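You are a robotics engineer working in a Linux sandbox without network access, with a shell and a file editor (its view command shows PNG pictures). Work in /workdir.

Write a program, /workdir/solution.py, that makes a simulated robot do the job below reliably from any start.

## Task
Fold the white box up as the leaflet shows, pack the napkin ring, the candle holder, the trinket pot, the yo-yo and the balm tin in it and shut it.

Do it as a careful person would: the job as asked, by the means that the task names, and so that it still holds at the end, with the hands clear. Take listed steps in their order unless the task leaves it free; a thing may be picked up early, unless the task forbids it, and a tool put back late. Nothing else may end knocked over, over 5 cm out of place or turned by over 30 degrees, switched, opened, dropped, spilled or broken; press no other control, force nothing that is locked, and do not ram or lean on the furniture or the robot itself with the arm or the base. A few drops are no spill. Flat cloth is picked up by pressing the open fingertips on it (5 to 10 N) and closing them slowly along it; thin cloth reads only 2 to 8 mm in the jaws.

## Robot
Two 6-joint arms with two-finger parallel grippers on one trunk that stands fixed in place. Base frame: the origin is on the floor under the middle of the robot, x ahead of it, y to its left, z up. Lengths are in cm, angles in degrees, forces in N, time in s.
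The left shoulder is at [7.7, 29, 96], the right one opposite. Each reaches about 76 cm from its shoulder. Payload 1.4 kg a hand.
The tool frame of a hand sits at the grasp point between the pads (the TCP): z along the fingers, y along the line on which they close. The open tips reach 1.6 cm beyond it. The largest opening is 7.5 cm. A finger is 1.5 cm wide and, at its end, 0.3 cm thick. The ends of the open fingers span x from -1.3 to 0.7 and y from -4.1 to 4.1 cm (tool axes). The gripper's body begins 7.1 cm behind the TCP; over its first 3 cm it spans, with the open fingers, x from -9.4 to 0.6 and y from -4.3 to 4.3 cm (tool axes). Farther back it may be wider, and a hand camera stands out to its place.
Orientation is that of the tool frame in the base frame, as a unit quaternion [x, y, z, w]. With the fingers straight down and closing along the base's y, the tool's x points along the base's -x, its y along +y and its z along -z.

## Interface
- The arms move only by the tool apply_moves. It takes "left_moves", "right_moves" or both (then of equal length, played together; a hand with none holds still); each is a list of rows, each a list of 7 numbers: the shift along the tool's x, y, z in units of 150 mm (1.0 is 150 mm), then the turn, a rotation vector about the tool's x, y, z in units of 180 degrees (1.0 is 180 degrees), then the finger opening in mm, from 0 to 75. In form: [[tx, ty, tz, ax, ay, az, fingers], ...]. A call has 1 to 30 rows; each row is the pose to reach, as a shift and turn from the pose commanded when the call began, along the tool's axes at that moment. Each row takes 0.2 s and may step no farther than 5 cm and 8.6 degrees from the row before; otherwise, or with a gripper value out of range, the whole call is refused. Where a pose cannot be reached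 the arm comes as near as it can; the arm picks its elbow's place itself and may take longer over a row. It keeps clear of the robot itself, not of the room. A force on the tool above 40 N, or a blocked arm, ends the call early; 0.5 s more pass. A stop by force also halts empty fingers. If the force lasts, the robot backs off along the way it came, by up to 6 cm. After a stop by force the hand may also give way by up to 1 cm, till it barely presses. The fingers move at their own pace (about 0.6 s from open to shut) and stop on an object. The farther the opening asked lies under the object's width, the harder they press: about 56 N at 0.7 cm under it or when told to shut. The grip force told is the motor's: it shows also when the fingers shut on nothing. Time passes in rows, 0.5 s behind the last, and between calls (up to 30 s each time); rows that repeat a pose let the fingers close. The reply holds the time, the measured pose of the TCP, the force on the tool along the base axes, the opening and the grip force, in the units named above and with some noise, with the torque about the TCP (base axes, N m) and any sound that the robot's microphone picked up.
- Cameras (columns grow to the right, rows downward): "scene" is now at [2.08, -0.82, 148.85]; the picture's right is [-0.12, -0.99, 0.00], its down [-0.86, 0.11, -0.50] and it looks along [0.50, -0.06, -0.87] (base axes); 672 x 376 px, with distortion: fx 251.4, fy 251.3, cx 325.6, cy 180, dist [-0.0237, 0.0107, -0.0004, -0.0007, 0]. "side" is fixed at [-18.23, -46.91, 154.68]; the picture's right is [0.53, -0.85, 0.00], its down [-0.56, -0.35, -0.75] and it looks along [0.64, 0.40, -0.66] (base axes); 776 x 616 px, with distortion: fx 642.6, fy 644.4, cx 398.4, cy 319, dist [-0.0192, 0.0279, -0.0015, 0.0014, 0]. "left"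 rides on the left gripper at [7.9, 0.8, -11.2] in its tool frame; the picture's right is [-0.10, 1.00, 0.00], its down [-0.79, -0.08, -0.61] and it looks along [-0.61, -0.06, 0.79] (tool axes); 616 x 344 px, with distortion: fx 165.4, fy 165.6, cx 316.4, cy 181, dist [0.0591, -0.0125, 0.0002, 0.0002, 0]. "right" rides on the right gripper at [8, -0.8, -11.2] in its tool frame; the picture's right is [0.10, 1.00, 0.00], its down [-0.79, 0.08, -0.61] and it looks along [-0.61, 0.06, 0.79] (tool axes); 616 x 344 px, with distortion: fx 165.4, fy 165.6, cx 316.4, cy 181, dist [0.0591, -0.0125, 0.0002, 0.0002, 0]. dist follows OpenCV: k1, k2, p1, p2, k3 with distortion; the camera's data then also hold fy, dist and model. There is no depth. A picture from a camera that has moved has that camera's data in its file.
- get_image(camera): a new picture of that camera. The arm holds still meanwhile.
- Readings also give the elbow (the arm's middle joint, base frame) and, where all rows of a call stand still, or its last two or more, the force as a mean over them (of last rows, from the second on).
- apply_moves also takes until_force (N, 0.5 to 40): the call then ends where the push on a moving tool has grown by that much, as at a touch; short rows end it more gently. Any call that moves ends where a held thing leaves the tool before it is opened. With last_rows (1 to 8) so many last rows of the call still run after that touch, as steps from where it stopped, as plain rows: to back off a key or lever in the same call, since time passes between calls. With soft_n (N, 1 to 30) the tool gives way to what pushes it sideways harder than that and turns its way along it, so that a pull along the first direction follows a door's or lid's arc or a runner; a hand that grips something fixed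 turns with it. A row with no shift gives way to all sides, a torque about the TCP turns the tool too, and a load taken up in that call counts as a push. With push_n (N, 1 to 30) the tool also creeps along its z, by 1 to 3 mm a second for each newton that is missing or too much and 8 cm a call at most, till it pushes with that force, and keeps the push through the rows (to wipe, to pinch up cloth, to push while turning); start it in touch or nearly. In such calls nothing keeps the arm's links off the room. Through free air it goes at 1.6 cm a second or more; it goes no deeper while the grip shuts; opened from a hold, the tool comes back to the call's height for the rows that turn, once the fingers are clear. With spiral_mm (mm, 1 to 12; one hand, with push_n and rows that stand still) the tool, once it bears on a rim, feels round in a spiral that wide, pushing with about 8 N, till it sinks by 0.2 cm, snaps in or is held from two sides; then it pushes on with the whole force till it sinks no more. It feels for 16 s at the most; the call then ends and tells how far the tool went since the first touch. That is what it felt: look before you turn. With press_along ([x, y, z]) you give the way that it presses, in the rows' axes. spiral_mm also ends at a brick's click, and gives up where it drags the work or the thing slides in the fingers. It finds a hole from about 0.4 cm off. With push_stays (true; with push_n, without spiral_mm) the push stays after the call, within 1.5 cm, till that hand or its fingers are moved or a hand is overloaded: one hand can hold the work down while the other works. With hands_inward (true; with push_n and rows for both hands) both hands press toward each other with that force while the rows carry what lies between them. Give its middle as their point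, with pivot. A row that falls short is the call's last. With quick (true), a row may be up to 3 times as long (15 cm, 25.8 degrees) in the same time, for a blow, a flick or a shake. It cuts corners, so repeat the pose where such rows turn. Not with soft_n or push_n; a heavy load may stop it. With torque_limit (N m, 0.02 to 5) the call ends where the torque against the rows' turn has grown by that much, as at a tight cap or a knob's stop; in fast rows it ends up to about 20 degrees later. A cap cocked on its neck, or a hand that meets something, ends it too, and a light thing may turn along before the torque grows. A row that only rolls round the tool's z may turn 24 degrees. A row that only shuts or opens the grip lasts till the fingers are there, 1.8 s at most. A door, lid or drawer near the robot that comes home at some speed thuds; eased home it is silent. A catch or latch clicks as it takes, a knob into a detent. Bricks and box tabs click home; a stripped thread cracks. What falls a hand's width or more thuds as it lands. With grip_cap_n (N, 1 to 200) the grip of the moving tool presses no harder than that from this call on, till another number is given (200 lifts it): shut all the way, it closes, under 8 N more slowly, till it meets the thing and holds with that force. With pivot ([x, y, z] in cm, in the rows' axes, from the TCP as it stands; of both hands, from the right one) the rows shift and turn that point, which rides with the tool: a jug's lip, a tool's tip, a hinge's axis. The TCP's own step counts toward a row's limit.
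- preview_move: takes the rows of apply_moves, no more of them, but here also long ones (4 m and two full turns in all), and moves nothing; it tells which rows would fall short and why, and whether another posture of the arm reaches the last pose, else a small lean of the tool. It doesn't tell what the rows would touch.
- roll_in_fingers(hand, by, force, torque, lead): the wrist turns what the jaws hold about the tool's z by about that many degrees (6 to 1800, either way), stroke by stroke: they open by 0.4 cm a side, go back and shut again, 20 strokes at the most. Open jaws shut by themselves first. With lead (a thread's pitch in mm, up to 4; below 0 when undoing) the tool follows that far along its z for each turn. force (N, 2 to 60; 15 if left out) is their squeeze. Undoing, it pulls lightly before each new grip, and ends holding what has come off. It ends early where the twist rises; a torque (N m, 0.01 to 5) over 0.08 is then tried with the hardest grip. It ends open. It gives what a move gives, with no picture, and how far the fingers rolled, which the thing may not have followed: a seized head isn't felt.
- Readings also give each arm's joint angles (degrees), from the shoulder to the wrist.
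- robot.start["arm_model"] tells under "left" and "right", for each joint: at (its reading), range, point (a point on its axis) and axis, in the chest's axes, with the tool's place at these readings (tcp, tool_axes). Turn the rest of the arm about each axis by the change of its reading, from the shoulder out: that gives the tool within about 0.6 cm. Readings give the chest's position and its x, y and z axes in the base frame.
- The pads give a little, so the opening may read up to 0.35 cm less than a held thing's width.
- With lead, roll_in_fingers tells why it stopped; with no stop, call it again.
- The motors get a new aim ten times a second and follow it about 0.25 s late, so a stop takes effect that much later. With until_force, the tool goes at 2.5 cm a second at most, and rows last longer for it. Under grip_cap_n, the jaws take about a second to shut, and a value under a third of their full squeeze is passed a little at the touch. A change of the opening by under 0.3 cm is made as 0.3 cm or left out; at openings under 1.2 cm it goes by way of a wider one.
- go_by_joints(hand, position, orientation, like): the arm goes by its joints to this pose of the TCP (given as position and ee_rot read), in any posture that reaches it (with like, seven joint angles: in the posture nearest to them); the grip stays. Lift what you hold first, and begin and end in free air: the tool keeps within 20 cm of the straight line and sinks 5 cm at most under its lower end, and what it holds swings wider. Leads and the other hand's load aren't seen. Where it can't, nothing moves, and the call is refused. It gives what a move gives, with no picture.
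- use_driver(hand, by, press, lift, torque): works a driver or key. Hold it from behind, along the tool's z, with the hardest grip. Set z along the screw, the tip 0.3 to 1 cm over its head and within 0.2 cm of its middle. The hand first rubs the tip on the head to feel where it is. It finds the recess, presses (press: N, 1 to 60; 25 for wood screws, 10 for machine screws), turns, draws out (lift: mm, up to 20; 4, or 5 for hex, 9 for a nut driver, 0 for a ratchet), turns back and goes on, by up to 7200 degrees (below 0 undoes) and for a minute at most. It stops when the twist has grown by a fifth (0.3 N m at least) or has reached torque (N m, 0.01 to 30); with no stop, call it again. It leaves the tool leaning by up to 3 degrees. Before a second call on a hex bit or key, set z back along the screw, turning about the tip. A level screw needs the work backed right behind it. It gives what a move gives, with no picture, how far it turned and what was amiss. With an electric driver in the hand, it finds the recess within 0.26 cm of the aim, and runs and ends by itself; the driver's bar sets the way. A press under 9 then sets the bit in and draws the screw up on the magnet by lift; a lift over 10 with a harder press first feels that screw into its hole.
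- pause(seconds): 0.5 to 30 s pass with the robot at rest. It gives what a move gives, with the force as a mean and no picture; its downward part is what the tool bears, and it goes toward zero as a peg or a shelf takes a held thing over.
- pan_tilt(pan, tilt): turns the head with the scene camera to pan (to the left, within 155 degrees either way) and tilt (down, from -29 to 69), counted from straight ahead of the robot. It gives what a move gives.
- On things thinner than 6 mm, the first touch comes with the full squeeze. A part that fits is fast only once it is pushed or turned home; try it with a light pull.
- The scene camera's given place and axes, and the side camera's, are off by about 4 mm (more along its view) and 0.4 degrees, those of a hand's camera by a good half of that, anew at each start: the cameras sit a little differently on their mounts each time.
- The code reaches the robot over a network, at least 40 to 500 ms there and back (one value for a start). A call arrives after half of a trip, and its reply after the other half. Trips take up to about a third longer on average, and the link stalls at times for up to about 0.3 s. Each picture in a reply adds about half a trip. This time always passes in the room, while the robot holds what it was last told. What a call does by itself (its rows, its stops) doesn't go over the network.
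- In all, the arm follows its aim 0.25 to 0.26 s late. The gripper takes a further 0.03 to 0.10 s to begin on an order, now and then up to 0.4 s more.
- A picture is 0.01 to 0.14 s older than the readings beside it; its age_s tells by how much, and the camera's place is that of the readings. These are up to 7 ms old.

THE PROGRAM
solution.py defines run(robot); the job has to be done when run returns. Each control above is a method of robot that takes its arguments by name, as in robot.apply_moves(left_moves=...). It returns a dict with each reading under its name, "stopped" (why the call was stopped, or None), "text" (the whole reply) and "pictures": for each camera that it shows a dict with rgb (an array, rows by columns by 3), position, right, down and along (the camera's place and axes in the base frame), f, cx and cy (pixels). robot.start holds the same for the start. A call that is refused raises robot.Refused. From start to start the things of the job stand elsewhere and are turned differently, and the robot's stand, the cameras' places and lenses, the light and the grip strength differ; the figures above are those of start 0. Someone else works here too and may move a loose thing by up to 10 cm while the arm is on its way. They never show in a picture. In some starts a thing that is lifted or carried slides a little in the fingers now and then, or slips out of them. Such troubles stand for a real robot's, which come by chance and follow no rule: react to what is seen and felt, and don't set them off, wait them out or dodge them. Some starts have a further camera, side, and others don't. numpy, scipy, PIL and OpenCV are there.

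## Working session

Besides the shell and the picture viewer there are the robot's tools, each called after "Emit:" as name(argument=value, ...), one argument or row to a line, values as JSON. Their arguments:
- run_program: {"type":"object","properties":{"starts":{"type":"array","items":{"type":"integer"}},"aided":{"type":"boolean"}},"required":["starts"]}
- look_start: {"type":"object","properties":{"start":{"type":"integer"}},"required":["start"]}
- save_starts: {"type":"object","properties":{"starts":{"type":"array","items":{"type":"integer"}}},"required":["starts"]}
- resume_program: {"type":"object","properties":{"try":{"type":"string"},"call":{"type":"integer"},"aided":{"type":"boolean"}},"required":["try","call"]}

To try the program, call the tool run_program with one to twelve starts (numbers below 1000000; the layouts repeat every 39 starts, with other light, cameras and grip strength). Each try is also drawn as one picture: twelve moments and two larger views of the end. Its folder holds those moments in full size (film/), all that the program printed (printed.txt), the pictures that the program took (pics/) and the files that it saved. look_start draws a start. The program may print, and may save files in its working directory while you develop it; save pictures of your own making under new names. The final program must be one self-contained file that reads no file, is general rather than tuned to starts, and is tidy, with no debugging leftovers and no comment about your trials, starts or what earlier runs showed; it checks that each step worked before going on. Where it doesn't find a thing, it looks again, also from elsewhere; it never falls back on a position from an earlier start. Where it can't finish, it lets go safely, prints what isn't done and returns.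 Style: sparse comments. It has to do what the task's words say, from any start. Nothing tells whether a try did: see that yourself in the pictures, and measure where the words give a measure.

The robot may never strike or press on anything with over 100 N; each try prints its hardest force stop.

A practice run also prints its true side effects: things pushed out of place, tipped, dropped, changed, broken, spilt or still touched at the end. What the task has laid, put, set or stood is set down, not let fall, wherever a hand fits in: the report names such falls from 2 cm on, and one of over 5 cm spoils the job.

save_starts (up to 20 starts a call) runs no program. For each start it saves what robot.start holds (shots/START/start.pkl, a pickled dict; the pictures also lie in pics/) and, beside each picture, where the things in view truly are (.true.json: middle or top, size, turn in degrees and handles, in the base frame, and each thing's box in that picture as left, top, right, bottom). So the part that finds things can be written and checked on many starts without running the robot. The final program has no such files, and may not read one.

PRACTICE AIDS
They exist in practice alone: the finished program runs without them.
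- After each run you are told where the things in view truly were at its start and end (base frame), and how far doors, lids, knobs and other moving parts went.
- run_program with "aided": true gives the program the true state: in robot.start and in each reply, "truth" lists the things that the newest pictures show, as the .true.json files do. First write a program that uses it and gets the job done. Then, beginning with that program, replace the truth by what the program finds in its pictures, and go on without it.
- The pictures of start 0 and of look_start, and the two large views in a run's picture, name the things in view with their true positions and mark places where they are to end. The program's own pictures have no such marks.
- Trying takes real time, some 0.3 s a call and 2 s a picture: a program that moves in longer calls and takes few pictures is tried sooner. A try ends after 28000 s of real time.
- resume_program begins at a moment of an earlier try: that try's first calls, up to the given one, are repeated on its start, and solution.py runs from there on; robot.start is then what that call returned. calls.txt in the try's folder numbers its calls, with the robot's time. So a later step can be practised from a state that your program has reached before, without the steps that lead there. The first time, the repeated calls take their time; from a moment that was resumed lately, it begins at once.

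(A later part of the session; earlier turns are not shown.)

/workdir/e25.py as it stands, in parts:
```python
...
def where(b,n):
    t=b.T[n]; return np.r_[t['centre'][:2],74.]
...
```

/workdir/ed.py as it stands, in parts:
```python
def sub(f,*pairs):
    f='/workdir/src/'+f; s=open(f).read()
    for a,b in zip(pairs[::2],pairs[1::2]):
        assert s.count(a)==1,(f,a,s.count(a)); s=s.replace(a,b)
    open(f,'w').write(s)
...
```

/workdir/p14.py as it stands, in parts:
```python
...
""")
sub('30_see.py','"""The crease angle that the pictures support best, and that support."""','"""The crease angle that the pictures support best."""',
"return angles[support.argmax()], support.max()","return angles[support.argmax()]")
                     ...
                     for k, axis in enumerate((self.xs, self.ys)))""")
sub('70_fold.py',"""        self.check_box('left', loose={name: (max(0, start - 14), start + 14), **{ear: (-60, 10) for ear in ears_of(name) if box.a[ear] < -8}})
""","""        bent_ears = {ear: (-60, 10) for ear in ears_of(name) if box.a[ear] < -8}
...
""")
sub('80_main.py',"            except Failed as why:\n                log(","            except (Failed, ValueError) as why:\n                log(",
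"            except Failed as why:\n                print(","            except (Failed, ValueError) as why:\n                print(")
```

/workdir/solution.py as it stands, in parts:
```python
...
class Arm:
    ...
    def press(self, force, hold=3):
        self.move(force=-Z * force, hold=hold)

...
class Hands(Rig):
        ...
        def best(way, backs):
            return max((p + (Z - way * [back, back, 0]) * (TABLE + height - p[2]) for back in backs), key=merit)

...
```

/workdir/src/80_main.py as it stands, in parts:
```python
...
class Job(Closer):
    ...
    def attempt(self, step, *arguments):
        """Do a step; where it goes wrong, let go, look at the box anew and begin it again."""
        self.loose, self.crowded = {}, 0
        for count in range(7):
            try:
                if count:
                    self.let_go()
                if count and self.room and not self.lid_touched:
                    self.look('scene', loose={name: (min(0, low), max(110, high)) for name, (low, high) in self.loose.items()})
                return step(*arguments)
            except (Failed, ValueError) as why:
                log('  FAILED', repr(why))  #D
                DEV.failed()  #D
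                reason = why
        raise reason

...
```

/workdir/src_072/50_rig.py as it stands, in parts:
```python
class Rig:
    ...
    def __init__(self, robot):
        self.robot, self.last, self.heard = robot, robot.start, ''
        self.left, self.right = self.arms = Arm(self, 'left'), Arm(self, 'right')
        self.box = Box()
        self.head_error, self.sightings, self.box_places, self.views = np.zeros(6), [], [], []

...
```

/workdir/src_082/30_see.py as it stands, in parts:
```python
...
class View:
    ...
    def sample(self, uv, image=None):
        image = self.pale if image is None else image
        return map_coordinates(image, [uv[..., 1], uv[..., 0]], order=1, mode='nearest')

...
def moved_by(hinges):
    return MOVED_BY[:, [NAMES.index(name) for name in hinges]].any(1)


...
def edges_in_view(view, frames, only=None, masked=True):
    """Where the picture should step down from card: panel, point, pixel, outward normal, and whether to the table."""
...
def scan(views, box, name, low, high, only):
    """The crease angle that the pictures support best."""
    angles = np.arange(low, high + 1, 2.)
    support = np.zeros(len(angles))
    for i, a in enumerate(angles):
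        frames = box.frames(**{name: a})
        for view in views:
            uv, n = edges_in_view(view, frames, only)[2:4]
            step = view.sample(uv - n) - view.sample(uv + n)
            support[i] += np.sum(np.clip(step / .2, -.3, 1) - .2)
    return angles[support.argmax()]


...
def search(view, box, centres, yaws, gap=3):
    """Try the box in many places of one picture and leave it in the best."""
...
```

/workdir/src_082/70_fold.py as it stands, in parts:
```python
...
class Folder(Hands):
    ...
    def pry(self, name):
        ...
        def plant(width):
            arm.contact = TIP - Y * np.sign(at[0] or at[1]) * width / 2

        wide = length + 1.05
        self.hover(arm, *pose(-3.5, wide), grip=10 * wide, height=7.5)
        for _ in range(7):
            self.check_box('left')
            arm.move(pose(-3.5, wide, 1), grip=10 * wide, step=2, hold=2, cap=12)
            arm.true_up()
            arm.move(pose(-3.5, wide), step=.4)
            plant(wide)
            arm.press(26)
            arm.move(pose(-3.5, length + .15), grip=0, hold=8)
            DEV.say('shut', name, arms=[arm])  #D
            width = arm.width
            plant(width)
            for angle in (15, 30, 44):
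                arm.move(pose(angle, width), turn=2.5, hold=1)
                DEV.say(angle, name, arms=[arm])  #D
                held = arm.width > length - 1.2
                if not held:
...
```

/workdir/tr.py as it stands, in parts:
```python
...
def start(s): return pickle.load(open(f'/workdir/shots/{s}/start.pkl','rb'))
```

Emit:
resume_program(
  try="083_start303",
  call=685,
  aided=true,
)

```text
start 303: the program ran to its end; ended at 1256 s after 55 calls; force stops 0; side effects: gift box lid is still touched; picture: runs/088_start303/film.png
truly, at the start (base frame, cm): white box middle [41.0, 31.3, 74.1], turned -14.0 degrees; napkin ring middle [34.5, 0.0, 75.0], turned 175.0 degrees; white box inside top [41.1, 31.5, 74.3], turned -14.0 degrees; candle holder middle [55.1, 3.8, 75.0], turned 3.0 degrees; trinket pot middle [45.8, 2.7, 75.1], turned -93.0 degrees; yo-yo middle [61.5, -9.4, 75.1], turned 109.0 degrees; balm tin middle [32.7, -11.5, 74.9], turned 7.0 degrees; white box wall top middle [37.8, 18.3, 74.1], turned to -0.0 degrees (shut 90.0, open 0.0); white box front wall middle [38.5, 21.1, 74.1], turned to -0.0 degrees (shut 90.0, open 0.0); white box left front ear middle [28.6, 23.6, 74.1], turned to -0.0 degrees (shut 90.0, open 0.0); white box inner wall middle [37.1, 15.6, 74.1], turned to -0.0 degrees (shut 90.0, open 0.0); white box left side middle [31.1, 33.8, 74.1], turned to -0.0 degrees (shut 90.0, open 0.0); white box right front ear middle [48.4, 18.6, 74.1], turned to -0.0 degrees (shut 90.0, open 0.0); white box right side middle [51.0, 28.8, 74.1], turned to -0.0 degrees (shut 90.0, open 0.0); white box back wall middle [43.6, 41.5, 74.1], turned to -0.0 degrees (shut 90.0, open 0.0); white box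 left back ear middle [33.7, 43.9, 74.1], turned to 0.0 degrees (shut 90.0, open 0.0)
truly, at the end (base frame, cm): white box middle [39.1, -1.5, 74.1], turned 0.0 degrees; napkin ring middle [35.3, -4.6, 75.3], turned -143.0 degrees; white box inside top [39.1, -1.3, 74.3], turned 0.0 degrees; candle holder middle [43.0, -4.1, 75.3], turned 49.0 degrees; trinket pot middle [39.3, 0.2, 75.4], turned -41.0 degrees; yo-yo middle [35.8, 3.3, 75.4], turned 179.0 degrees; balm tin middle [42.9, 3.1, 75.2], turned 44.0 degrees; white box back wall middle [39.0, 6.4, 76.7], turned to 90.5 degrees (shut 90.0, open 0.0); white box lid middle [39.1, 0.2, 83.3], turned to 56.2 degrees (shut 90.0, open 0.0); white box left back ear middle [34.2, 6.1, 76.7], turned to 90.0 degrees (shut 90.0, open 0.0); white box right back ear middle [43.9, 6.1, 76.7], turned to 90.0 degrees (shut 90.0, open 0.0); white box lid flap middle [39.1, -8.0, 87.0], turned to 44.3 degrees (shut 90.0, open 0.0); white box left lid wing middle [32.1, -1.1, 81.9], turned to 95.4 degrees (shut 90.0, open 0.0); white box right lid wing middle [46.0, -1.1, 81.9], turned to 97.2 degrees (shut 90.0, open 0.0); white box left side middle [31.4, -1.5, 76.7], turned to 89.2 degrees (shut 90.0, open 0.0); white box right side middle [46.7, -1.4, 76.7], turned to 89.3 degrees (shut 90.0, open 0.0)
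truly, parts that move: white box wall top turns from 90 (shut) to 0 (open) degrees: -0 at the start, -0 to 86.6 on the way, 86.3 at the end; white box front wall turns from 90 (shut) to 0 (open) degrees: -0 at the start, -0 to 90.5 on the way, 90.4 at the end; white box left front ear turns from 90 (shut) to 0 (open) degrees: -0 at the start, -0 to 89.6 on the way, 89.6 at the end; white box inner wall turns from 90 (shut) to 0 (open) degrees: -0 at the start, -0 to 92.8 on the way, 92.8 at the end; white box left side turns from 90 (shut) to 0 (open) degrees: -0 at the start, -0 to 89.3 on the way, 89.2 at the end; white box right front ear turns from 90 (shut) to 0 (open) degrees: -0 at the start, -0 to -0 on the way, -0 at the end; white box right side turns from 90 (shut) to 0 (open) degrees: -0 at the start, -0 to 89.4 on the way, 89.3 at the end; white box back wall turns from 90 (shut) to 0 (open) degrees: -0 at the start, -0 to 90.5 on the way, 90.5 at the end
CRASH
```

```bash
cd /workdir; awk '/== lift/{f=1} f{print}' runs/088_start303/log.txt | cut -c1-200 | head -70
```

```text
== lift #683 t=1114 real=32
   #685 look l 0.72/83 moved 0.49 [38.63 -1.08] 0.1 err [-0.37  0.22] 0.1 | flap 46 (46.4)
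  FAILED Failed('test')
   lid 390 -1 (0.1) 0 (-0.1) 44 (46.4)
   lid 390 -1 (0.1) 0 (-0.1) 44 (46.4)
   #698 look r 0.98/167 moved 0.34 [39.04 -1.36] 0.7 err [ 0.04 -0.06] 0.7
   #698 inside balm tin [42.88  3.19 74.3 ] 0.85 err [ 0.08 -0.01] in box [3.8 4.5 1.1] tilt 0
   #698 inside yo-yo [35.67  4.   74.3 ] 0.84 err [-0.13 -0.2 ] in box [-3.2  5.5  1.3] tilt 0
   #698 inside candle holder [42.97 -4.01 74.3 ] 0.69 err [ 0.07 -0.11] in box [ 3.9 -2.6  1.2] tilt 0
   #698 inside napkin ring [35.18 -4.41 74.3 ] 0.60 err [-0.12 -0.01] in box [-3.7 -3.1  1.2] tilt 0
   #698 inside trinket pot [38.71  0.44 74.3 ] 0.69 err [-0.19 -0.26] in box [-0.1  2.   1.3] tilt 0
== push off 0.0 11.2 #698 t=1174 real=90
   #700 look r 0.97/262 moved 0.41 [38.84 -1.01] 0.8 err [-0.16  0.29] 0.8
     down front 89.4 rim 86.5 inner 92.7 | r [-0.04 11.07  1.36] e[-0.04 -0.13 -0.04] F[-0.2, 0.9, 0.6] w3.0 0.1 
     open front 89.4 rim 86.5 inner 92.7 back ear L 93.1 back ear R 87.2 | r [ 0.03 11.11  1.3 ] e[ 0.03 -0.09 -0.1 ] F[0.8, 1.1, 0.8] w5.0 0.0 
   #708 look r 0.97/173 moved 0.57 [39.04 -1.51] 0.7 err [ 0.04 -0.21] 0.7
   #708 inside balm tin [42.89  3.03 74.3 ] 0.83 err [ 0.09 -0.17] in box [3.8 4.5 1.1] tilt 0
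   #708 inside yo-yo [35.68  3.25 74.3 ] 0.83 err [-0.02 -0.15] in box [-3.3  4.7  1.3] tilt 0
   #708 inside candle holder [42.97 -3.86 74.3 ] 0.67 err [0.07 0.04] in box [ 3.9 -2.6  1.2] tilt 0
   #708 inside napkin ring [35.17 -4.26 74.3 ] 0.62 err [-0.13  0.14] in box [-3.7 -3.1  1.2] tilt 0
   #708 inside trinket pot [39.02 -0.01 74.3 ] 0.70 err [-0.08 -0.11] in box [0.1 1.4 1.3] tilt 0
== steady right -4.3961439168938434e-16 1.4999999999999956 #709 t=1196 real=110
   #711 look r 0.97/140 moved 0.20 [39.02 -1.34] 0.6 err [ 0.02 -0.04] 0.6
     holds | r [-0.34  1.37  2.47] e[-0.34 -0.13 -0.49] F[-1.0, -2.6, 15.9] w0.0 45.6 
== lift #714 t=1202 real=117
   #716 look l 0.72/83 moved 0.50 [38.72 -1.09] 0.1 err [-0.28  0.21] 0.1 | flap 45 (46.4)
     pinched flap 44.6 | l [-0.02 29.37  1.85] e[-0.02 -0.12 -0.01] F[0.4, 3.1, 3.5] w0.25 21.7 
     lifted back 52.2 lid -0.1 flap 43.2 | l [ 0.35 16.19 19.87] e[0.35 0.15 0.12] F[-2.8, 4.2, -2.1] w0.25 21.1 
== raise #723 t=1220 real=150
       things [-3.3  4.7] [3.9 4.5] ears 90.0 87.2 wings 95.4 97.3 box [39.0, -1.2, 74.1] 0.0 0
     up back 90.5 lid 10.2 | l [-0.25  7.14  9.42] e[-0.25 -0.15 -0.02] F[5.4, 2.6, -1.5] w0.0 40.8 | r [0.1  1.42 2.49] e[-0.19  0.17 -0.48] F[-0.8, -2.0, 14.5] w0.0 45.6 
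== over #728 t=1234 real=179
       things [-3.22  4.76] [3.88 4.43] ears 90.1 90.0 wings 95.4 97.3 box [39.0, -1.3, 74.1] 1.0 0
     (85, 25, 60, 6.6) back 90.5 lid 12.1 | l [-0.16  8.48  6.87] e[-0.16 -0.06 -0.1 ] F[4.6, 2.7, -1.8] w6.59 0.1 | r [ 0.1  -8.21  4.27] e[0.1  0.09 0.07] F[1.6, -1.8, -1.3] w0.0 45.7 
       things [-3.3  4.7] [3.9 4.5] ears 90.1 90.1 wings 95.4 97.3 box [39.0, -1.4, 74.1] 0.0 0
     (90, 42, 56, 6.6) back 90.5 lid 39.0 | l [-0.03  6.63  6.24] e[-0.03 -0.05  0.01] F[0.1, 3.4, -0.6] w6.59 0.1 | r [ 0.11 -8.21  4.27] e[0.11 0.09 0.07] F[1.5, -1.5, -1.0] w0.0 46.2 
       things [-3.3  4.7] [3.8 4.5] ears 90.1 90.1 wings 95.4 97.3 box [39.1, -1.4, 74.1] 0.0 0
     (90, 55, 47, 6) back 90.5 lid 52.6 | l [0.08 5.96 6.08] e[ 0.08 -0.17  0.09] F[4.3, 1.4, -1.9] w5.98 0.0 | r [ 0.11 -8.22  4.27] e[0.11 0.08 0.07] F[1.4, -2.1, -1.4] w0.0 46.3 
   lid 184.8 89 (90.5) 59 (56.2) 44 (44.3)
   lid 184.8 89 (90.5) 59 (56.2) 44 (44.3)
== STOP 1255.5
Traceback (most recent call last):
  File "solution.py", line 2053, in run
    try: _run(t)
         ~~~~^^^
  File "solution.py", line 1989, in run
    Job(robot).run()
    ~~~~~~~~~~~~~~^^
  File "solution.py", line 1979, in run
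    self.attempt(step, *arguments)
    ~~~~~~~~~~~~^^^^^^^^^^^^^^^^^^
  File "solution.py", line 1960, in attempt
    return step(*arguments)
  File "solution.py", line 1935, in shut
    self.tuck()
    ~~~~~~~~~^^
  File "solution.py", line 1701, in tuck
    DEV.step('tuck', 'flap', 'lid', 'back', 'front', 'wing L', 'wing R')  #D
    ~~~~~~~~^^^^^^^^^^^^^^^^^^^^^^^^^^^^^^^^^^^^^^^^^^^^^^^^^^^^^^^^^^^^
  File "solution.py", line 2015, in step
    if tag.startswith(globals().get('STOP','zz')): log('== STOP',s.rig.last['time_s']); raise RuntimeError('stop')
                                                                                        ^^^^^^^^^^^^^^^^^^^^^^^^^^
RuntimeError: stop

END real 218 cpu 42
```

```bash
cd /workdir; cat src/50_rig.py; sed -n 1,33p src/00_head.py; grep -n "FAILED" -B3 runs/083_start1200/log.txt | cut -c1-190 | head -60
```

```text
class Rig:
    """The robot with both arms and its cameras, and what it knows of the box."""

    def __init__(self, robot):
        self.robot, self.last, self.heard, self.crowded = robot, robot.start, '', 0
        self.left, self.right = self.arms = Arm(self, 'left'), Arm(self, 'right')
        self.box = Box()
        self.head_error, self.sightings, self.box_places, self.views = np.zeros(6), [], [], []

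    def call(self, name, **arguments):
        self.last = getattr(self.robot, name)(**arguments)
        self.heard += str(self.last.get('heard') or '')

    def play(self, plans, cap=None, push=None):
        """Run both arms' rows together, in calls and steps that the robot accepts."""
        while any(plans.values()):
            count = max(map(len, plans.values()))
            plans = {arm: rows + (rows or [arm.row])[-1:] * (count - len(rows)) for arm, rows in plans.items()}
            chunk, done = {arm: [] for arm in plans}, []
            while len(done) < 30 and (not done or done[-1] < count):
                k = done[-1] if done else 0
                ends = {arm: (chunk[arm][-1][:6] if done else arm.sent, rows[k]) for arm, rows in plans.items()}
                strides = [abs(row_between(arm.hand, q, row[:6])) for arm, (q, row) in ends.items()]
                n = math.ceil(max(1, *(max(np.linalg.norm(s[:3]) * 15 / 4.6, np.linalg.norm(s[3:]) * 180 / 8.1) for s in strides)))
                for arm, (q, row) in ends.items():
                    chunk[arm].append(np.r_[q + (row[:6] - q) / n, row[6:]])
                done.append(k + (n == 1))
            moves = {arm.hand + '_moves': [[*row_between(arm.hand, arm.sent, row[:6]).tolist(), float(row[6])] for row in rows]
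                     for arm, rows in chunk.items()}
            DEV.chunk = {arm.hand: rows for arm, rows in chunk.items()}  #D
            try:
                self.call('apply_moves', **moves, **{key: n for key, n in (('grip_cap_n', cap), ('push_n', push)) if n})
            except self.robot.Refused as refusal:
                self.last = {**self.last, 'stopped': str(refusal)}
            for arm, rows in chunk.items():
                arm.sent, arm.row = rows[-1][:6], rows[-1]
            why, cap = self.last['stopped'] or next((key for key in self.last if 'out of reach' in key), ''), None
            if why:
                log('  !!', why, *[v for k, v in self.last.items() if 'out of reach' in k])  #D
                self.crowded = min(2, self.crowded + ('the other arm' in self.last['text']))
                for arm in self.arms:
                    arm.sent, arm.adrift = arm.read(), True
                if 'left the tool' not in why:
                    for arm in self.arms:
                        arm.restart()
                    raise Blocked(why)
                # card that springs out of the jaws ends a call as well; go on from that row
                k = done[min(len(done), max(2, int(why.split('row ')[1].split()[0]))) - 2]
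                plans = {arm: plans.get(arm, [])[k:] or [arm.row] for arm in self.arms}
            else:
                plans = {arm: rows[done[-1]:] for arm, rows in plans.items()}

    def camera_pose(self, camera, q, p, R, error):
        """Where a camera truly is that the robot believes to be at p, R."""
        if camera == 'scene':
            return p + error[:3], turned(error[3:]) @ R
        (p0, R0), (p1, R1) = fk(camera, q), fk(camera, q + error[:6])
        return p1 + error[6:9] + R1 @ ((p - p0) @ R0 + error[9:12]), R1 @ turned(error[12:]) @ R0.T @ R

    def view(self, camera):
        picture = self.robot.get_image(camera=camera)['pictures'][camera]
        arm = getattr(self, camera, None)
        u, _, v = np.linalg.svd(np.array([picture[k] for k in ('right', 'down', 'along')]).T)
        told = camera, arm and arm.read(), np.array(picture['position']), u @ v
        p, R = self.camera_pose(*told, arm.error if arm else self.head_error)
        parts = [PLATFORM] + [part for a in self.arms for k, part in enumerate(a.parts()) if a is not arm or k < 4]
        view = View(picture, p, R, (.07, .12) if arm else (.03, .02), parts)
        view.told = told
        DEV.keep(picture, view, parts)  #D
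        return view

    def sight(self, view):
        """Note where this camera is as seen from the flat blank."""
        view, share, count, H = straighten(view, self.box)
        log('  sight', view.told[0], round(share, 2), count, np.sqrt(np.diag(np.linalg.inv(H))[17:]))  #D
        if share < .85 or count < 70:
            return False
        spread = np.linalg.inv(H)[17:, 17:] + np.diag(np.repeat([.06, .12] if view.told[0] != 'scene' else [.01, .01], 3) ** 2)
        self.sightings.append((view.told, self.box.local(view.p), self.box.B.T @ view.R,
                               np.linalg.cholesky(np.linalg.inv(spread)).T, len(self.box_places) - 1))
        self.calibrate()
        return True

    def note_place(self, view):
        self.box_places.append(np.r_[self.box.c[:2], self.box.yaw])
        if not self.sight(view):
            self.box_places.pop()
            raise Failed('I cannot see the box well')

    def calibrate(self):
        """Find the errors of arms and cameras that explain all sightings of the blank."""
        def unusual(hand, error):
            # with the hand ahead of the shoulder, the fingers lie near their readings however far the wrist is off
            shift = error[6:9] + fk(hand, AHEAD + error[:6])[0] - fk(hand, AHEAD)[0]
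            return np.r_[error[:6], shift, error[9:]] / np.repeat([.7, 3, .3, .2, .25], 3)

        def misfit(x):
            errors = {'left': x[:15], 'right': x[15:30], 'scene': x[30:36]}
            rows = [unusual(hand, errors[hand]) for hand in SIDE] + [errors['scene'] / np.repeat([.5, .4], 3)]
            for told, p, R, weight, k in self.sightings:
                *centre, yaw = x[36 + 3 * k:39 + 3 * k]
                B, (p1, R1) = rot(Z, yaw), self.camera_pose(*told, errors[told[0]])
                rows.append(weight @ np.r_[B @ p + [*centre, TABLE] - p1, turn_of(B @ R @ R1.T)])
            return np.concatenate(rows + [(x[36:] - start[36:]) / 20])

        start = np.concatenate([self.left.error, self.right.error, self.head_error, *self.box_places])
        x = least_squares(misfit, start, x_scale='jac', ftol=1e-3).x
        x = least_squares(misfit, x, x_scale='jac', ftol=1e-3, loss='soft_l1', f_scale=2).x
        log('     misfit before', misfit(start)[36:][6 * len(self.sightings) - 6:][:6], 'rms', np.sqrt(np.mean(misfit(x)[36:] ** 2)).round(2))  #D
        self.left.error, self.right.error, self.head_error = x[:15], x[15:30], x[30:36]
        self.box_places = list(x[36:].reshape(-1, 3))
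        self.box.c[:2], self.box.yaw = x[-3:-1], x[-1]
        for arm in self.arms:
            arm.aim = arm.pose(arm.q)

    def find_box(self, view, area, yaws):
        """Look for the box all over an area; true if one of the best places fits."""
        tries = []
        for yaw in yaws:
            box = copy.deepcopy(self.box)
            tries.append((search(view, box, area, [yaw]), box))
        fits = []
        for _, box in sorted(tries, key=lambda t: -t[0])[:6]:
            share, count, _ = fit([copy.copy(view)], box, np.r_[2, 2, 5, self.crease_play()], [6, 5, 3, 2, 2])
            fits.append((share * min(1, count / 60), box))
        share, box = max(fits, key=lambda t: t[0])
        log('  find', round(share, 2), box.c, round(box.yaw, 1))  #D
        if share > .65:
            self.box.c, self.box.yaw = box.c, (box.yaw + 180) % 360 - 180
        return share > .65

    def crease_play(self):
        """A pried crease's angle is only reckoned; the others are flat or have been measured."""
        return [6. if 3 < angle < 35 else 2. if abs(angle) > 3 else .2 for angle in map(self.box.a.get, NAMES[1:])]

    def look(self, *cameras, loose=None):
        """Bring the box's place up to date, and measure the loose creases, each within its range."""
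        loose = loose or {}
        views = [self.view(camera) for camera in cameras]
        for _ in range(3):
            box, seen = copy.deepcopy(self.box), [copy.copy(view) for view in views]
            share, count, H = fit(seen, box, np.r_[1, 1, 2, self.crease_play()], [8, 5, 3, 2], ~moved_by(loose))
            if share > .6 and count > 30 and (np.diag(np.linalg.inv(H))[:3] < [.04, .04, .3]).all():
                break
            log('  poor look', cameras, round(share, 2), count, np.diag(np.linalg.inv(H))[:3])  #D
            if 'scene' not in cameras:
                cameras, views = ('scene', *cameras), [self.view('scene')] + views
            elif not self.find_box(views[cameras.index('scene')], places(*self.box.c[:2], 13, 13, 1),
                                   self.box.yaw + np.arange(-42, 43, 6)):
                raise Failed('I cannot see the box')
        else:
            raise Failed('I cannot see the box')
        for k, (name, span) in enumerate(loose.items()):
            box.a[name] = scan(seen, box, name, *span, moved_by([name]) & ~moved_by(list(loose)[k + 1:]))
        if loose:
            fit(seen, box, np.r_[.2, .2, .5, [2. if abs(box.a[name]) > 3 or name in loose else .2 for name in NAMES[1:]]], [2, 2])
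        moved = np.linalg.norm(box.c - self.box.c) + abs(box.yaw - self.box.yaw) / 4
        self.box.c, self.box.yaw, self.views = box.c, box.yaw, seen
        self.box.a.update({name: box.a[name] for name in loose})
        DEV.looked(cameras, share, count, moved, loose)  #D
        return moved


"""Fold the white mailer box, pack five round things in it and shut it.

Lengths are in cm, angles in degrees, forces in N. The box's own frame has y from
the front wall to the lid; L and R in a panel's name mean its -x and +x side.
"""
import contextlib
import copy
import itertools
import math

import cv2
import numpy as np
from scipy.ndimage import distance_transform_edt, map_coordinates
from scipy.optimize import least_squares
from scipy.spatial import ConvexHull
from scipy.spatial.transform import Rotation as Rot

X, Y, Z = np.eye(3)
TABLE = 74.


class Failed(Exception):
    """A step did not work."""


class Blocked(Failed):
    """An arm was stopped or could not get there."""


class Moved(Failed):
    """Something is no longer where it was."""


142-== pry side L #196 t=341 real=371
143-   #199 look l 0.98/130 moved 0.23 [40.07 20.7 ] -0.6 err [0.07 0.1 ] 0.4
144-  !! stopped in row 2 (left hand): the force on the tool passed its limit at 40 N (the readings are from after the stop); the commanded pose is now the measured one
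145:  FAILED Blocked('stopped in row 2 (left hand): the force on the tool passed its limit at 40 N (the readings are from after the stop); the commanded pose is now the measured one')
--
147-== pry side L #212 t=370 real=400
148-   #214 look l 0.99/132 moved 0.14 [40.63 20.83] -1.1 err [0.03 0.03] -0.1
149-  !! stopped in row 7 (left hand): the force on the tool passed its limit at 40 N (the readings are from after the stop); the commanded pose is now the measured one
150:  FAILED Blocked('stopped in row 7 (left hand): the force on the tool passed its limit at 40 N (the readings are from after the stop); the commanded pose is now the measured one')
--
158-== pry side L #239 t=419 real=454
159-   #242 look l 0.99/132 moved 0.09 [38.56 21.02] -0.5 err [-0.04  0.12] -0.5
160-  !! stopped in row 3 (left hand): the force on the tool passed its limit at 40 N (the readings are from after the stop); the commanded pose is now the measured one
161:  FAILED Blocked('stopped in row 3 (left hand): the force on the tool passed its limit at 40 N (the readings are from after the stop); the commanded pose is now the measured one')
--
163-== pry side L #255 t=450 real=481
164-   #257 look l 0.99/131 moved 0.03 [39.14 21.3 ] -0.4 err [0.04 0.1 ] -0.4
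165-  !! stopped in row 3 (left hand): the force on the tool passed its limit at 40 N (the readings are from after the stop); the commanded pose is now the measured one
166:  FAILED Blocked('stopped in row 3 (left hand): the force on the tool passed its limit at 40 N (the readings are from after the stop); the commanded pose is now the measured one')
--
269-     pinch front ear L 169.1 side L 89.0 | r [-7.58 -3.7   3.17] e[-0.08  0.07 -0.13] F[2.9, 5.4, -1.1] w1.16 0.1 
270-  poor look ('right',) 0.79 108 [0.01 0.12 0.04]
271-   #446 look s r 0.92/268 moved 0.28 [39.34 21.11] -0.9 err [0.04 0.01] 0.1 | front ear L 4 (98.8)
272:  FAILED Failed('the front ear L springs back')
```

```bash
cd /workdir; python3 - <<'E'
from ed import *
sub('30_see.py','''    """The crease angle that the pictures support best."""
    angles = np.arange(low, high + 1, 2.)
    support = np.zeros(len(angles))
    for i, a in enumerate(angles):
        frames = box.frames(**{name: a})
        for view in views:
            uv, n = edges_in_view(view, frames, only)[2:4]
            step = view.sample(uv - n) - view.sample(uv + n)
            support[i] += np.sum(np.clip(step / .2, -.3, 1) - .2)
''','''    """The crease angle that the pictures support best; a step that another panel explains is no support."""
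    angles = np.arange(low, high + 1, 2.)
    support = -.005 * abs(angles - box.a[name])
    for view in views:
        others = edges_in_view(view, box.frames(), ~moved_by([name]))[2]
        for i, a in enumerate(angles):
            uv, n = edges_in_view(view, box.frames(**{name: a}), only)[2:4]
            step = view.sample(uv - n) - view.sample(uv + n)
            own = np.linalg.norm(uv[:, None] - others, axis=2).min(1, initial=9) > 2.5
            support[i] += np.sum(np.clip(step / .2, -.3, np.where(own, 1, .2)) - .2)
''')
sub('50_rig.py',"""        self.robot, self.last, self.heard, self.crowded = robot, robot.start, '', 0
""","""        self.robot, self.last, self.heard = robot, robot.start, ''
        self.crowded = self.overloaded = 0
""")
sub('50_rig.py',"""self.last['text']))
""","""self.last['text']))
                self.overloaded = min(2, self.overloaded + ('force on the tool' in why))
""")
sub('70_fold.py',"""            plant(wide)
            arm.press(26)
""","""            plant(wide)
            arm.press(26 - 3 * self.overloaded)
""")
sub('80_main.py',"self.loose, self.crowded = {}, 0","self.loose, self.crowded, self.overloaded = {}, 0, 0")
E
cp -r src src_089; ./build.sh final; cp solution.py final_089.py; python3 -m pyflakes solution.py 2>&1 | head; python3 -c "import solution"; grep -n "DEV\|log(\|open(" solution.py; wc -l solution.py; grep -n "#" solution.py | cut -c1-170; python3 - <<'E'
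import os,re
used={int(re.search(r'start(\d+)',d).group(1)) for d in os.listdir('runs') if 'start' in d}
print(sorted(u for u in used if 190<u<1000))
for s in (342,327,346,320,331,354,361,368,375,389,400,413): print(s,s%39,s in used)
E
```

```text
python3.13: No module named pyflakes
247:        red, green, blue = np.moveaxis(np.log((self.rgb + 4) / (self.wood + 4)), 2, 0)
1921 solution.py
34:# ---------------------------------------------------------------- kinematics
113:# ---------------------------------------------------------------- the box
197:# ---------------------------------------------------------------- seeing
244:        # zero on wood, lit or shaded, and about one on lit card
356:    # against other card only a cut edge shows, as a dark strip
479:# name: radius, height, radius of the clearest rim, and rings of a tint (from, to, tint, spread);
480:# a second ring's brightness counts from the first one's
559:# ---------------------------------------------------------------- the arms
561:LAG = np.array([.05, .22, .22, .5, .4, .4])         # degrees that friction holds a joint back
562:STIFFNESS = np.array([350, 350, 350, 35, 20, 20.])  # N m per radian
570:        self.error = np.zeros(15)  # joint offsets, base shift, camera mount
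753:                # card that springs out of the jaws ends a call as well; go on from that row
797:            # with the hand ahead of the shoulder, the fingers lie near their readings however far the wrist is off
864:# ---------------------------------------------------------------- getting about
867:SQUARE = 1.  # the yaw to begin with: folding turns the blank back a little
1086:# ---------------------------------------------------------------- folding
1088:# name: a point on the crease, the panel's length, how far out a finger pushes it, its stiffness, how far behind it one is planted
1146:            # the jaws' width has told how far from the crease the fingertip stood
1164:            # on the far side the hand leans less, as that would stretch the arm
1289:            # once it has been rolled it stands half up, and is caught from behind
1333:# ---------------------------------------------------------------- packing
1335:# the four corners of the box and its middle, with the tilt at which the tapered fingers clear the walls there
1407:            # in the hand's shadow it matches poorly, which will do if it is just where it was
1550:# ---------------------------------------------------------------- shutting
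1700:# ---------------------------------------------------------------- the job
1702:# for work at the box's near side, far side and front: its least x, and its least distance from the leaflet
1705:# panel: the side of the box that the hands need room on, where the left hand waits, where the right one holds
[253, 254, 255, 256, 257, 260, 261, 262, 263, 265, 267, 269, 270, 271, 272, 275, 277, 285, 288, 291, 298, 303, 305, 307]
342 30 False
327 15 False
346 34 False
320 8 False
331 19 False
354 3 False
361 10 False
368 17 False
375 24 False
389 38 False
400 10 False
413 23 False
```

Emit:
run_program(
  starts=[342,327,346,312,313,315,317,318,319,320,321,322],
  aided=false,
)

```text
start 342: the program ran to its end; ended at 1147 s after 727 calls; force stops 0; side effects: none; picture: runs/089_start342/film.png
truly, at the start (base frame, cm): white box middle [41.0, 31.3, 74.1], turned -14.0 degrees; napkin ring middle [34.5, 0.0, 75.0], turned 175.0 degrees; white box inside top [41.1, 31.5, 74.3], turned -14.0 degrees; candle holder middle [55.1, 3.8, 75.0], turned 3.0 degrees; trinket pot middle [45.8, 2.7, 75.1], turned -93.0 degrees; yo-yo middle [61.5, -9.4, 75.1], turned 109.0 degrees; balm tin middle [32.7, -11.5, 74.9], turned 7.0 degrees; white box left front ear middle [28.6, 23.6, 74.1], turned to -0.0 degrees (shut 90.0, open 0.0); white box front wall middle [38.5, 21.1, 74.1], turned to -0.0 degrees (shut 90.0, open 0.0); white box wall top middle [37.8, 18.3, 74.1], turned to -0.0 degrees (shut 90.0, open 0.0); white box inner wall middle [37.1, 15.6, 74.1], turned to -0.0 degrees (shut 90.0, open 0.0); white box left side middle [31.1, 33.8, 74.1], turned to -0.0 degrees (shut 90.0, open 0.0); white box right front ear middle [48.4, 18.6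, 74.1], turned to -0.0 degrees (shut 90.0, open 0.0); white box right side middle [51.0, 28.8, 74.1], turned to -0.0 degrees (shut 90.0, open 0.0); white box left back ear middle [33.7, 43.9, 74.1], turned to 0.0 degrees (shut 90.0, open 0.0); white box back wall middle [43.6, 41.5, 74.1], turned to -0.0 degrees (shut 90.0, open 0.0)
truly, at the end (base frame, cm): white box middle [39.1, -1.7, 74.1], turned -1.0 degrees; napkin ring middle [35.2, -4.8, 75.3], turned -145.0 degrees; white box inside top [39.1, -1.5, 74.3], turned -1.0 degrees; candle holder middle [42.6, -4.7, 75.3], turned 62.0 degrees; trinket pot middle [38.8, 0.0, 75.4], turned -38.0 degrees; yo-yo middle [35.4, 3.3, 75.4], turned 178.0 degrees; balm tin middle [43.3, 3.3, 75.2], turned 47.0 degrees; white box wall top middle [38.9, -9.3, 79.2], turned to 91.4 degrees (shut 90.0, open 0.0); white box left front ear middle [34.2, -9.2, 76.7], turned to 89.6 degrees (shut 90.0, open 0.0); white box front wall middle [38.9, -9.6, 76.7], turned to 89.5 degrees (shut 90.0, open 0.0)
truly, parts that move: white box left front ear turns from 90 (shut) to 0 (open) degrees: -0 at the start, -70.1 to 164.7 on the way, 89.6 at the end; white box front wall turns from 90 (shut) to 0 (open) degrees: -0 at the start, -0.3 to 90.5 on the way, 89.5 at the end; white box wall top turns from 90 (shut) to 0 (open) degrees: -0 at the start, -0.6 to 91.8 on the way, 91.4 at the end; white box inner wall turns from 90 (shut) to 0 (open) degrees: -0 at the start, -0 to 126 on the way, 88.9 at the end; white box left side turns from 90 (shut) to 0 (open) degrees: -0 at the start, -0 to 158.5 on the way, 89.4 at the end; white box right front ear turns from 90 (shut) to 0 (open) degrees: -0 at the start, -74.7 to 167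 on the way, 89.6 at the end; white box right side turns from 90 (shut) to 0 (open) degrees: -0 at the start, -0 to 160.1 on the way, 89.3 at the end; white box left back ear turns from 90 (shut) to 0 (open) degrees: 0 at the start, -70 to 163.2 on the way, 89.4 at the end
The box is folded, packed and shut.

start 327: the program ran to its end; ended at 1542 s after 877 calls; force stops 0; side effects: none; picture: runs/089_start327/film.png
truly, at the start (base frame, cm): white box middle [37.4, 23.1, 74.1], turned 3.0 degrees; napkin ring middle [21.6, -7.1, 75.0], turned 51.0 degrees; white box inside top [37.4, 23.2, 74.3], turned 3.0 degrees; candle holder middle [20.7, -24.4, 75.0], turned -140.0 degrees; trinket pot middle [50.8, -7.1, 75.1], turned 106.0 degrees; yo-yo middle [32.3, -2.0, 75.1], turned -125.0 degrees; balm tin middle [34.9, -18.7, 74.9], turned -163.0 degrees; white box left front ear middle [27.7, 12.0, 74.1], turned to -0.0 degrees (shut 90.0, open 0.0); white box wall top middle [38.1, 9.7, 74.1], turned to -0.0 degrees (shut 90.0, open 0.0); white box front wall middle [37.9, 12.6, 74.1], turned to -0.0 degrees (shut 90.0, open 0.0); white box inner wall middle [38.2, 6.9, 74.1], turned to -0.0 degrees (shut 90.0, open 0.0); white box left side middle [27.2, 22.5, 74.1], turned to -0.0 degrees (shut 90.0, open 0.0); white box right front ear middle [48.1, 13.1, 74.1], turned to -0.0 degrees (shut 90.0, open 0.0); white box right side middle [47.6, 23.6, 74.1], turned to -0.0 degrees (shut 90.0, open 0.0); white box left back ear middle [26.6, 32.9, 74.1], turned to 0.0 degrees (shut 90.0, open 0.0); white box back wall middle [36.8, 33.5, 74.1], turned to -0.0 degrees (shut 90.0, open 0.0)
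truly, at the end (base frame, cm): white box middle [37.3, -2.2, 74.1], turned -2.0 degrees; napkin ring middle [33.3, -4.9, 75.3], turned 126.0 degrees; white box inside top [37.3, -2.0, 74.3], turned -2.0 degrees; candle holder middle [40.9, -5.1, 75.3], turned -107.0 degrees; trinket pot middle [37.5, -0.7, 75.4], turned 167.0 degrees; yo-yo middle [33.7, 2.3, 75.4], turned -90.0 degrees; balm tin middle [41.2, 2.4, 75.2], turned -96.0 degrees; white box wall top middle [37.0, -9.8, 79.2], turned to 91.3 degrees (shut 90.0, open 0.0); white box left front ear middle [32.3, -9.6, 76.7], turned to 89.6 degrees (shut 90.0, open 0.0); white box front wall middle [37.0, -10.1, 76.7], turned to 89.5 degrees (shut 90.0, open 0.0); white box inner wall middle [37.0, -9.4, 76.7], turned to 88.9 degrees (shut 90.0, open 0.0); white box lid flap middle [37.0, -9.0, 77.1], turned to 85.8 degrees (shut 90.0, open 0.0)
truly, parts that move: white box left front ear turns from 90 (shut) to 0 (open) degrees: -0 at the start, -61.8 to 163.6 on the way, 89.6 at the end; white box wall top turns from 90 (shut) to 0 (open) degrees: -0 at the start, -0.7 to 91.5 on the way, 91.3 at the end; white box front wall turns from 90 (shut) to 0 (open) degrees: -0 at the start, -0.2 to 90.5 on the way, 89.5 at the end; white box inner wall turns from 90 (shut) to 0 (open) degrees: -0 at the start, -0 to 134.3 on the way, 88.9 at the end; white box left side turns from 90 (shut) to 0 (open) degrees: -0 at the start, -0 to 155.9 on the way, 89.4 at the end; white box right front ear turns from 90 (shut) to 0 (open) degrees: -0 at the start, -69.5 to 166.2 on the way, 89.6 at the end; white box right side turns from 90 (shut) to 0 (open) degrees: -0 at the start, -0 to 158.5 on the way, 89.2 at the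 end; white box left back ear turns from 90 (shut) to 0 (open) degrees: 0 at the start, -61.8 to 164.6 on the way, 89.5 at the end
The box is folded, packed and shut.

start 346: the program ran to its end; ended at 1259 s after 729 calls; force stops 0; side effects: none; picture: runs/089_start346/film.png
truly, at the start (base frame, cm): white box middle [44.3, 30.8, 74.1], turned -1.0 degrees; napkin ring middle [28.8, -3.5, 75.0], turned -80.0 degrees; white box inside top [44.3, 30.9, 74.3], turned -1.0 degrees; candle holder middle [41.5, 3.2, 75.0], turned 162.0 degrees; trinket pot middle [43.5, -12.8, 75.1], turned -63.0 degrees; yo-yo middle [54.7, -3.0, 75.1], turned 76.0 degrees; balm tin middle [57.2, 7.7, 74.9], turned 5.0 degrees; white box left front ear middle [33.8, 20.5, 74.1], turned to -0.0 degrees (shut 90.0, open 0.0); white box front wall middle [44.0, 20.3, 74.1], turned to -0.0 degrees (shut 90.0, open 0.0); white box left side middle [34.1, 31.0, 74.1], turned to -0.0 degrees (shut 90.0, open 0.0); white box wall top middle [43.9, 17.4, 74.1], turned to -0.0 degrees (shut 90.0, open 0.0); white box inner wall middle [43.9, 14.6, 74.1], turned to -0.0 degrees (shut 90.0, open 0.0); white box right front ear middle [54.2, 20.0, 74.1], turned to -0.0 degrees (shut 90.0, open 0.0); white box left back ear middle [34.4, 41.4, 74.1], turned to 0.0 degrees (shut 90.0, open 0.0); white box right side middle [54.5, 30.5, 74.1], turned to -0.0 degrees (shut 90.0, open 0.0); white box back wall middle [44.6, 41.2, 74.1], turned to -0.0 degrees (shut 90.0, open 0.0)
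truly, at the end (base frame, cm): white box middle [38.4, -3.3, 74.1], turned -2.0 degrees; napkin ring middle [34.2, -5.9, 75.3], turned -49.0 degrees; white box inside top [38.4, -3.1, 74.3], turned -2.0 degrees; candle holder middle [41.9, -6.7, 75.3], turned -161.0 degrees; trinket pot middle [38.6, -1.8, 75.4], turned 1.0 degrees; balm tin middle [42.4, 1.0, 75.2], turned 80.0 degrees; white box wall top middle [38.1, -10.9, 79.2], turned to 92.2 degrees (shut 90.0, open 0.0); white box left front ear middle [33.4, -10.7, 76.7], turned to 89.6 degrees (shut 90.0, open 0.0); white box front wall middle [38.1, -11.2, 76.7], turned to 89.5 degrees (shut 90.0, open 0.0); white box inner wall middle [38.2, -10.5, 76.7], turned to 87.0 degrees (shut 90.0, open 0.0); white box lid flap middle [38.2, -10.1, 77.1], turned to 87.0 degrees (shut 90.0, open 0.0); white box right front ear middle [42.9, -11.1, 76.7], turned to 89.6 degrees (shut 90.0, open 0.0)
truly, parts that move: white box left front ear turns from 90 (shut) to 0 (open) degrees: -0 at the start, -59.6 to 164.8 on the way, 89.6 at the end; white box front wall turns from 90 (shut) to 0 (open) degrees: -0 at the start, -0.3 to 90.5 on the way, 89.5 at the end; white box left side turns from 90 (shut) to 0 (open) degrees: -0 at the start, -0 to 155.6 on the way, 89.6 at the end; white box wall top turns from 90 (shut) to 0 (open) degrees: -0 at the start, -0.6 to 93.5 on the way, 92.2 at the end; white box inner wall turns from 90 (shut) to 0 (open) degrees: -0 at the start, -0 to 122.7 on the way, 87 at the end; white box right front ear turns from 90 (shut) to 0 (open) degrees: -0 at the start, -17.2 to 166 on the way, 89.6 at the end; white box left back ear turns from 90 (shut) to 0 (open) degrees: 0 at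 the start, -59.6 to 163.8 on the way, 89.5 at the end; white box right side turns from 90 (shut) to 0 (open) degrees: -0 at the start, -0 to 142.4 on the way, 89.6 at the end
The box is folded, packed and shut.

start 312: the program ran to its end; ended at 1119 s after 677 calls; force stops 0; side effects: none; picture: runs/089_start312/film.png
truly, at the start (base frame, cm): white box middle [45.8, 22.2, 74.1], turned -25.0 degrees; napkin ring middle [34.7, -6.4, 75.0], turned -59.0 degrees; white box inside top [45.9, 22.3, 74.3], turned -25.0 degrees; candle holder middle [42.4, -19.1, 75.0], turned 174.0 degrees; trinket pot middle [59.0, -1.2, 75.1], turned 97.0 degrees; yo-yo middle [56.8, -10.9, 75.1], turned 91.0 degrees; balm tin middle [64.0, -11.3, 74.9], turned 112.0 degrees; white box left front ear middle [32.1, 17.1, 74.1], turned to -0.0 degrees (shut 90.0, open 0.0); white box front wall middle [41.3, 12.7, 74.1], turned to -0.0 degrees (shut 90.0, open 0.0); white box left side middle [36.6, 26.6, 74.1], turned to -0.0 degrees (shut 90.0, open 0.0); white box wall top middle [40.1, 10.1, 74.1], turned to -0.0 degrees (shut 90.0, open 0.0); white box inner wall middle [38.9, 7.5, 74.1], turned to -0.0 degrees (shut 90.0, open 0.0); white box right front ear middle [50.5, 8.3, 74.1], turned to -0.0 degrees (shut 90.0, open 0.0); white box left back ear middle [41.1, 36.0, 74.1], turned to 0.0 degrees (shut 90.0, open 0.0); white box right side middle [55.1, 17.8, 74.1], turned to -0.0 degrees (shut 90.0, open 0.0); white box back wall middle [50.4, 31.6, 74.1], turned to -0.0 degrees (shut 90.0, open 0.0)
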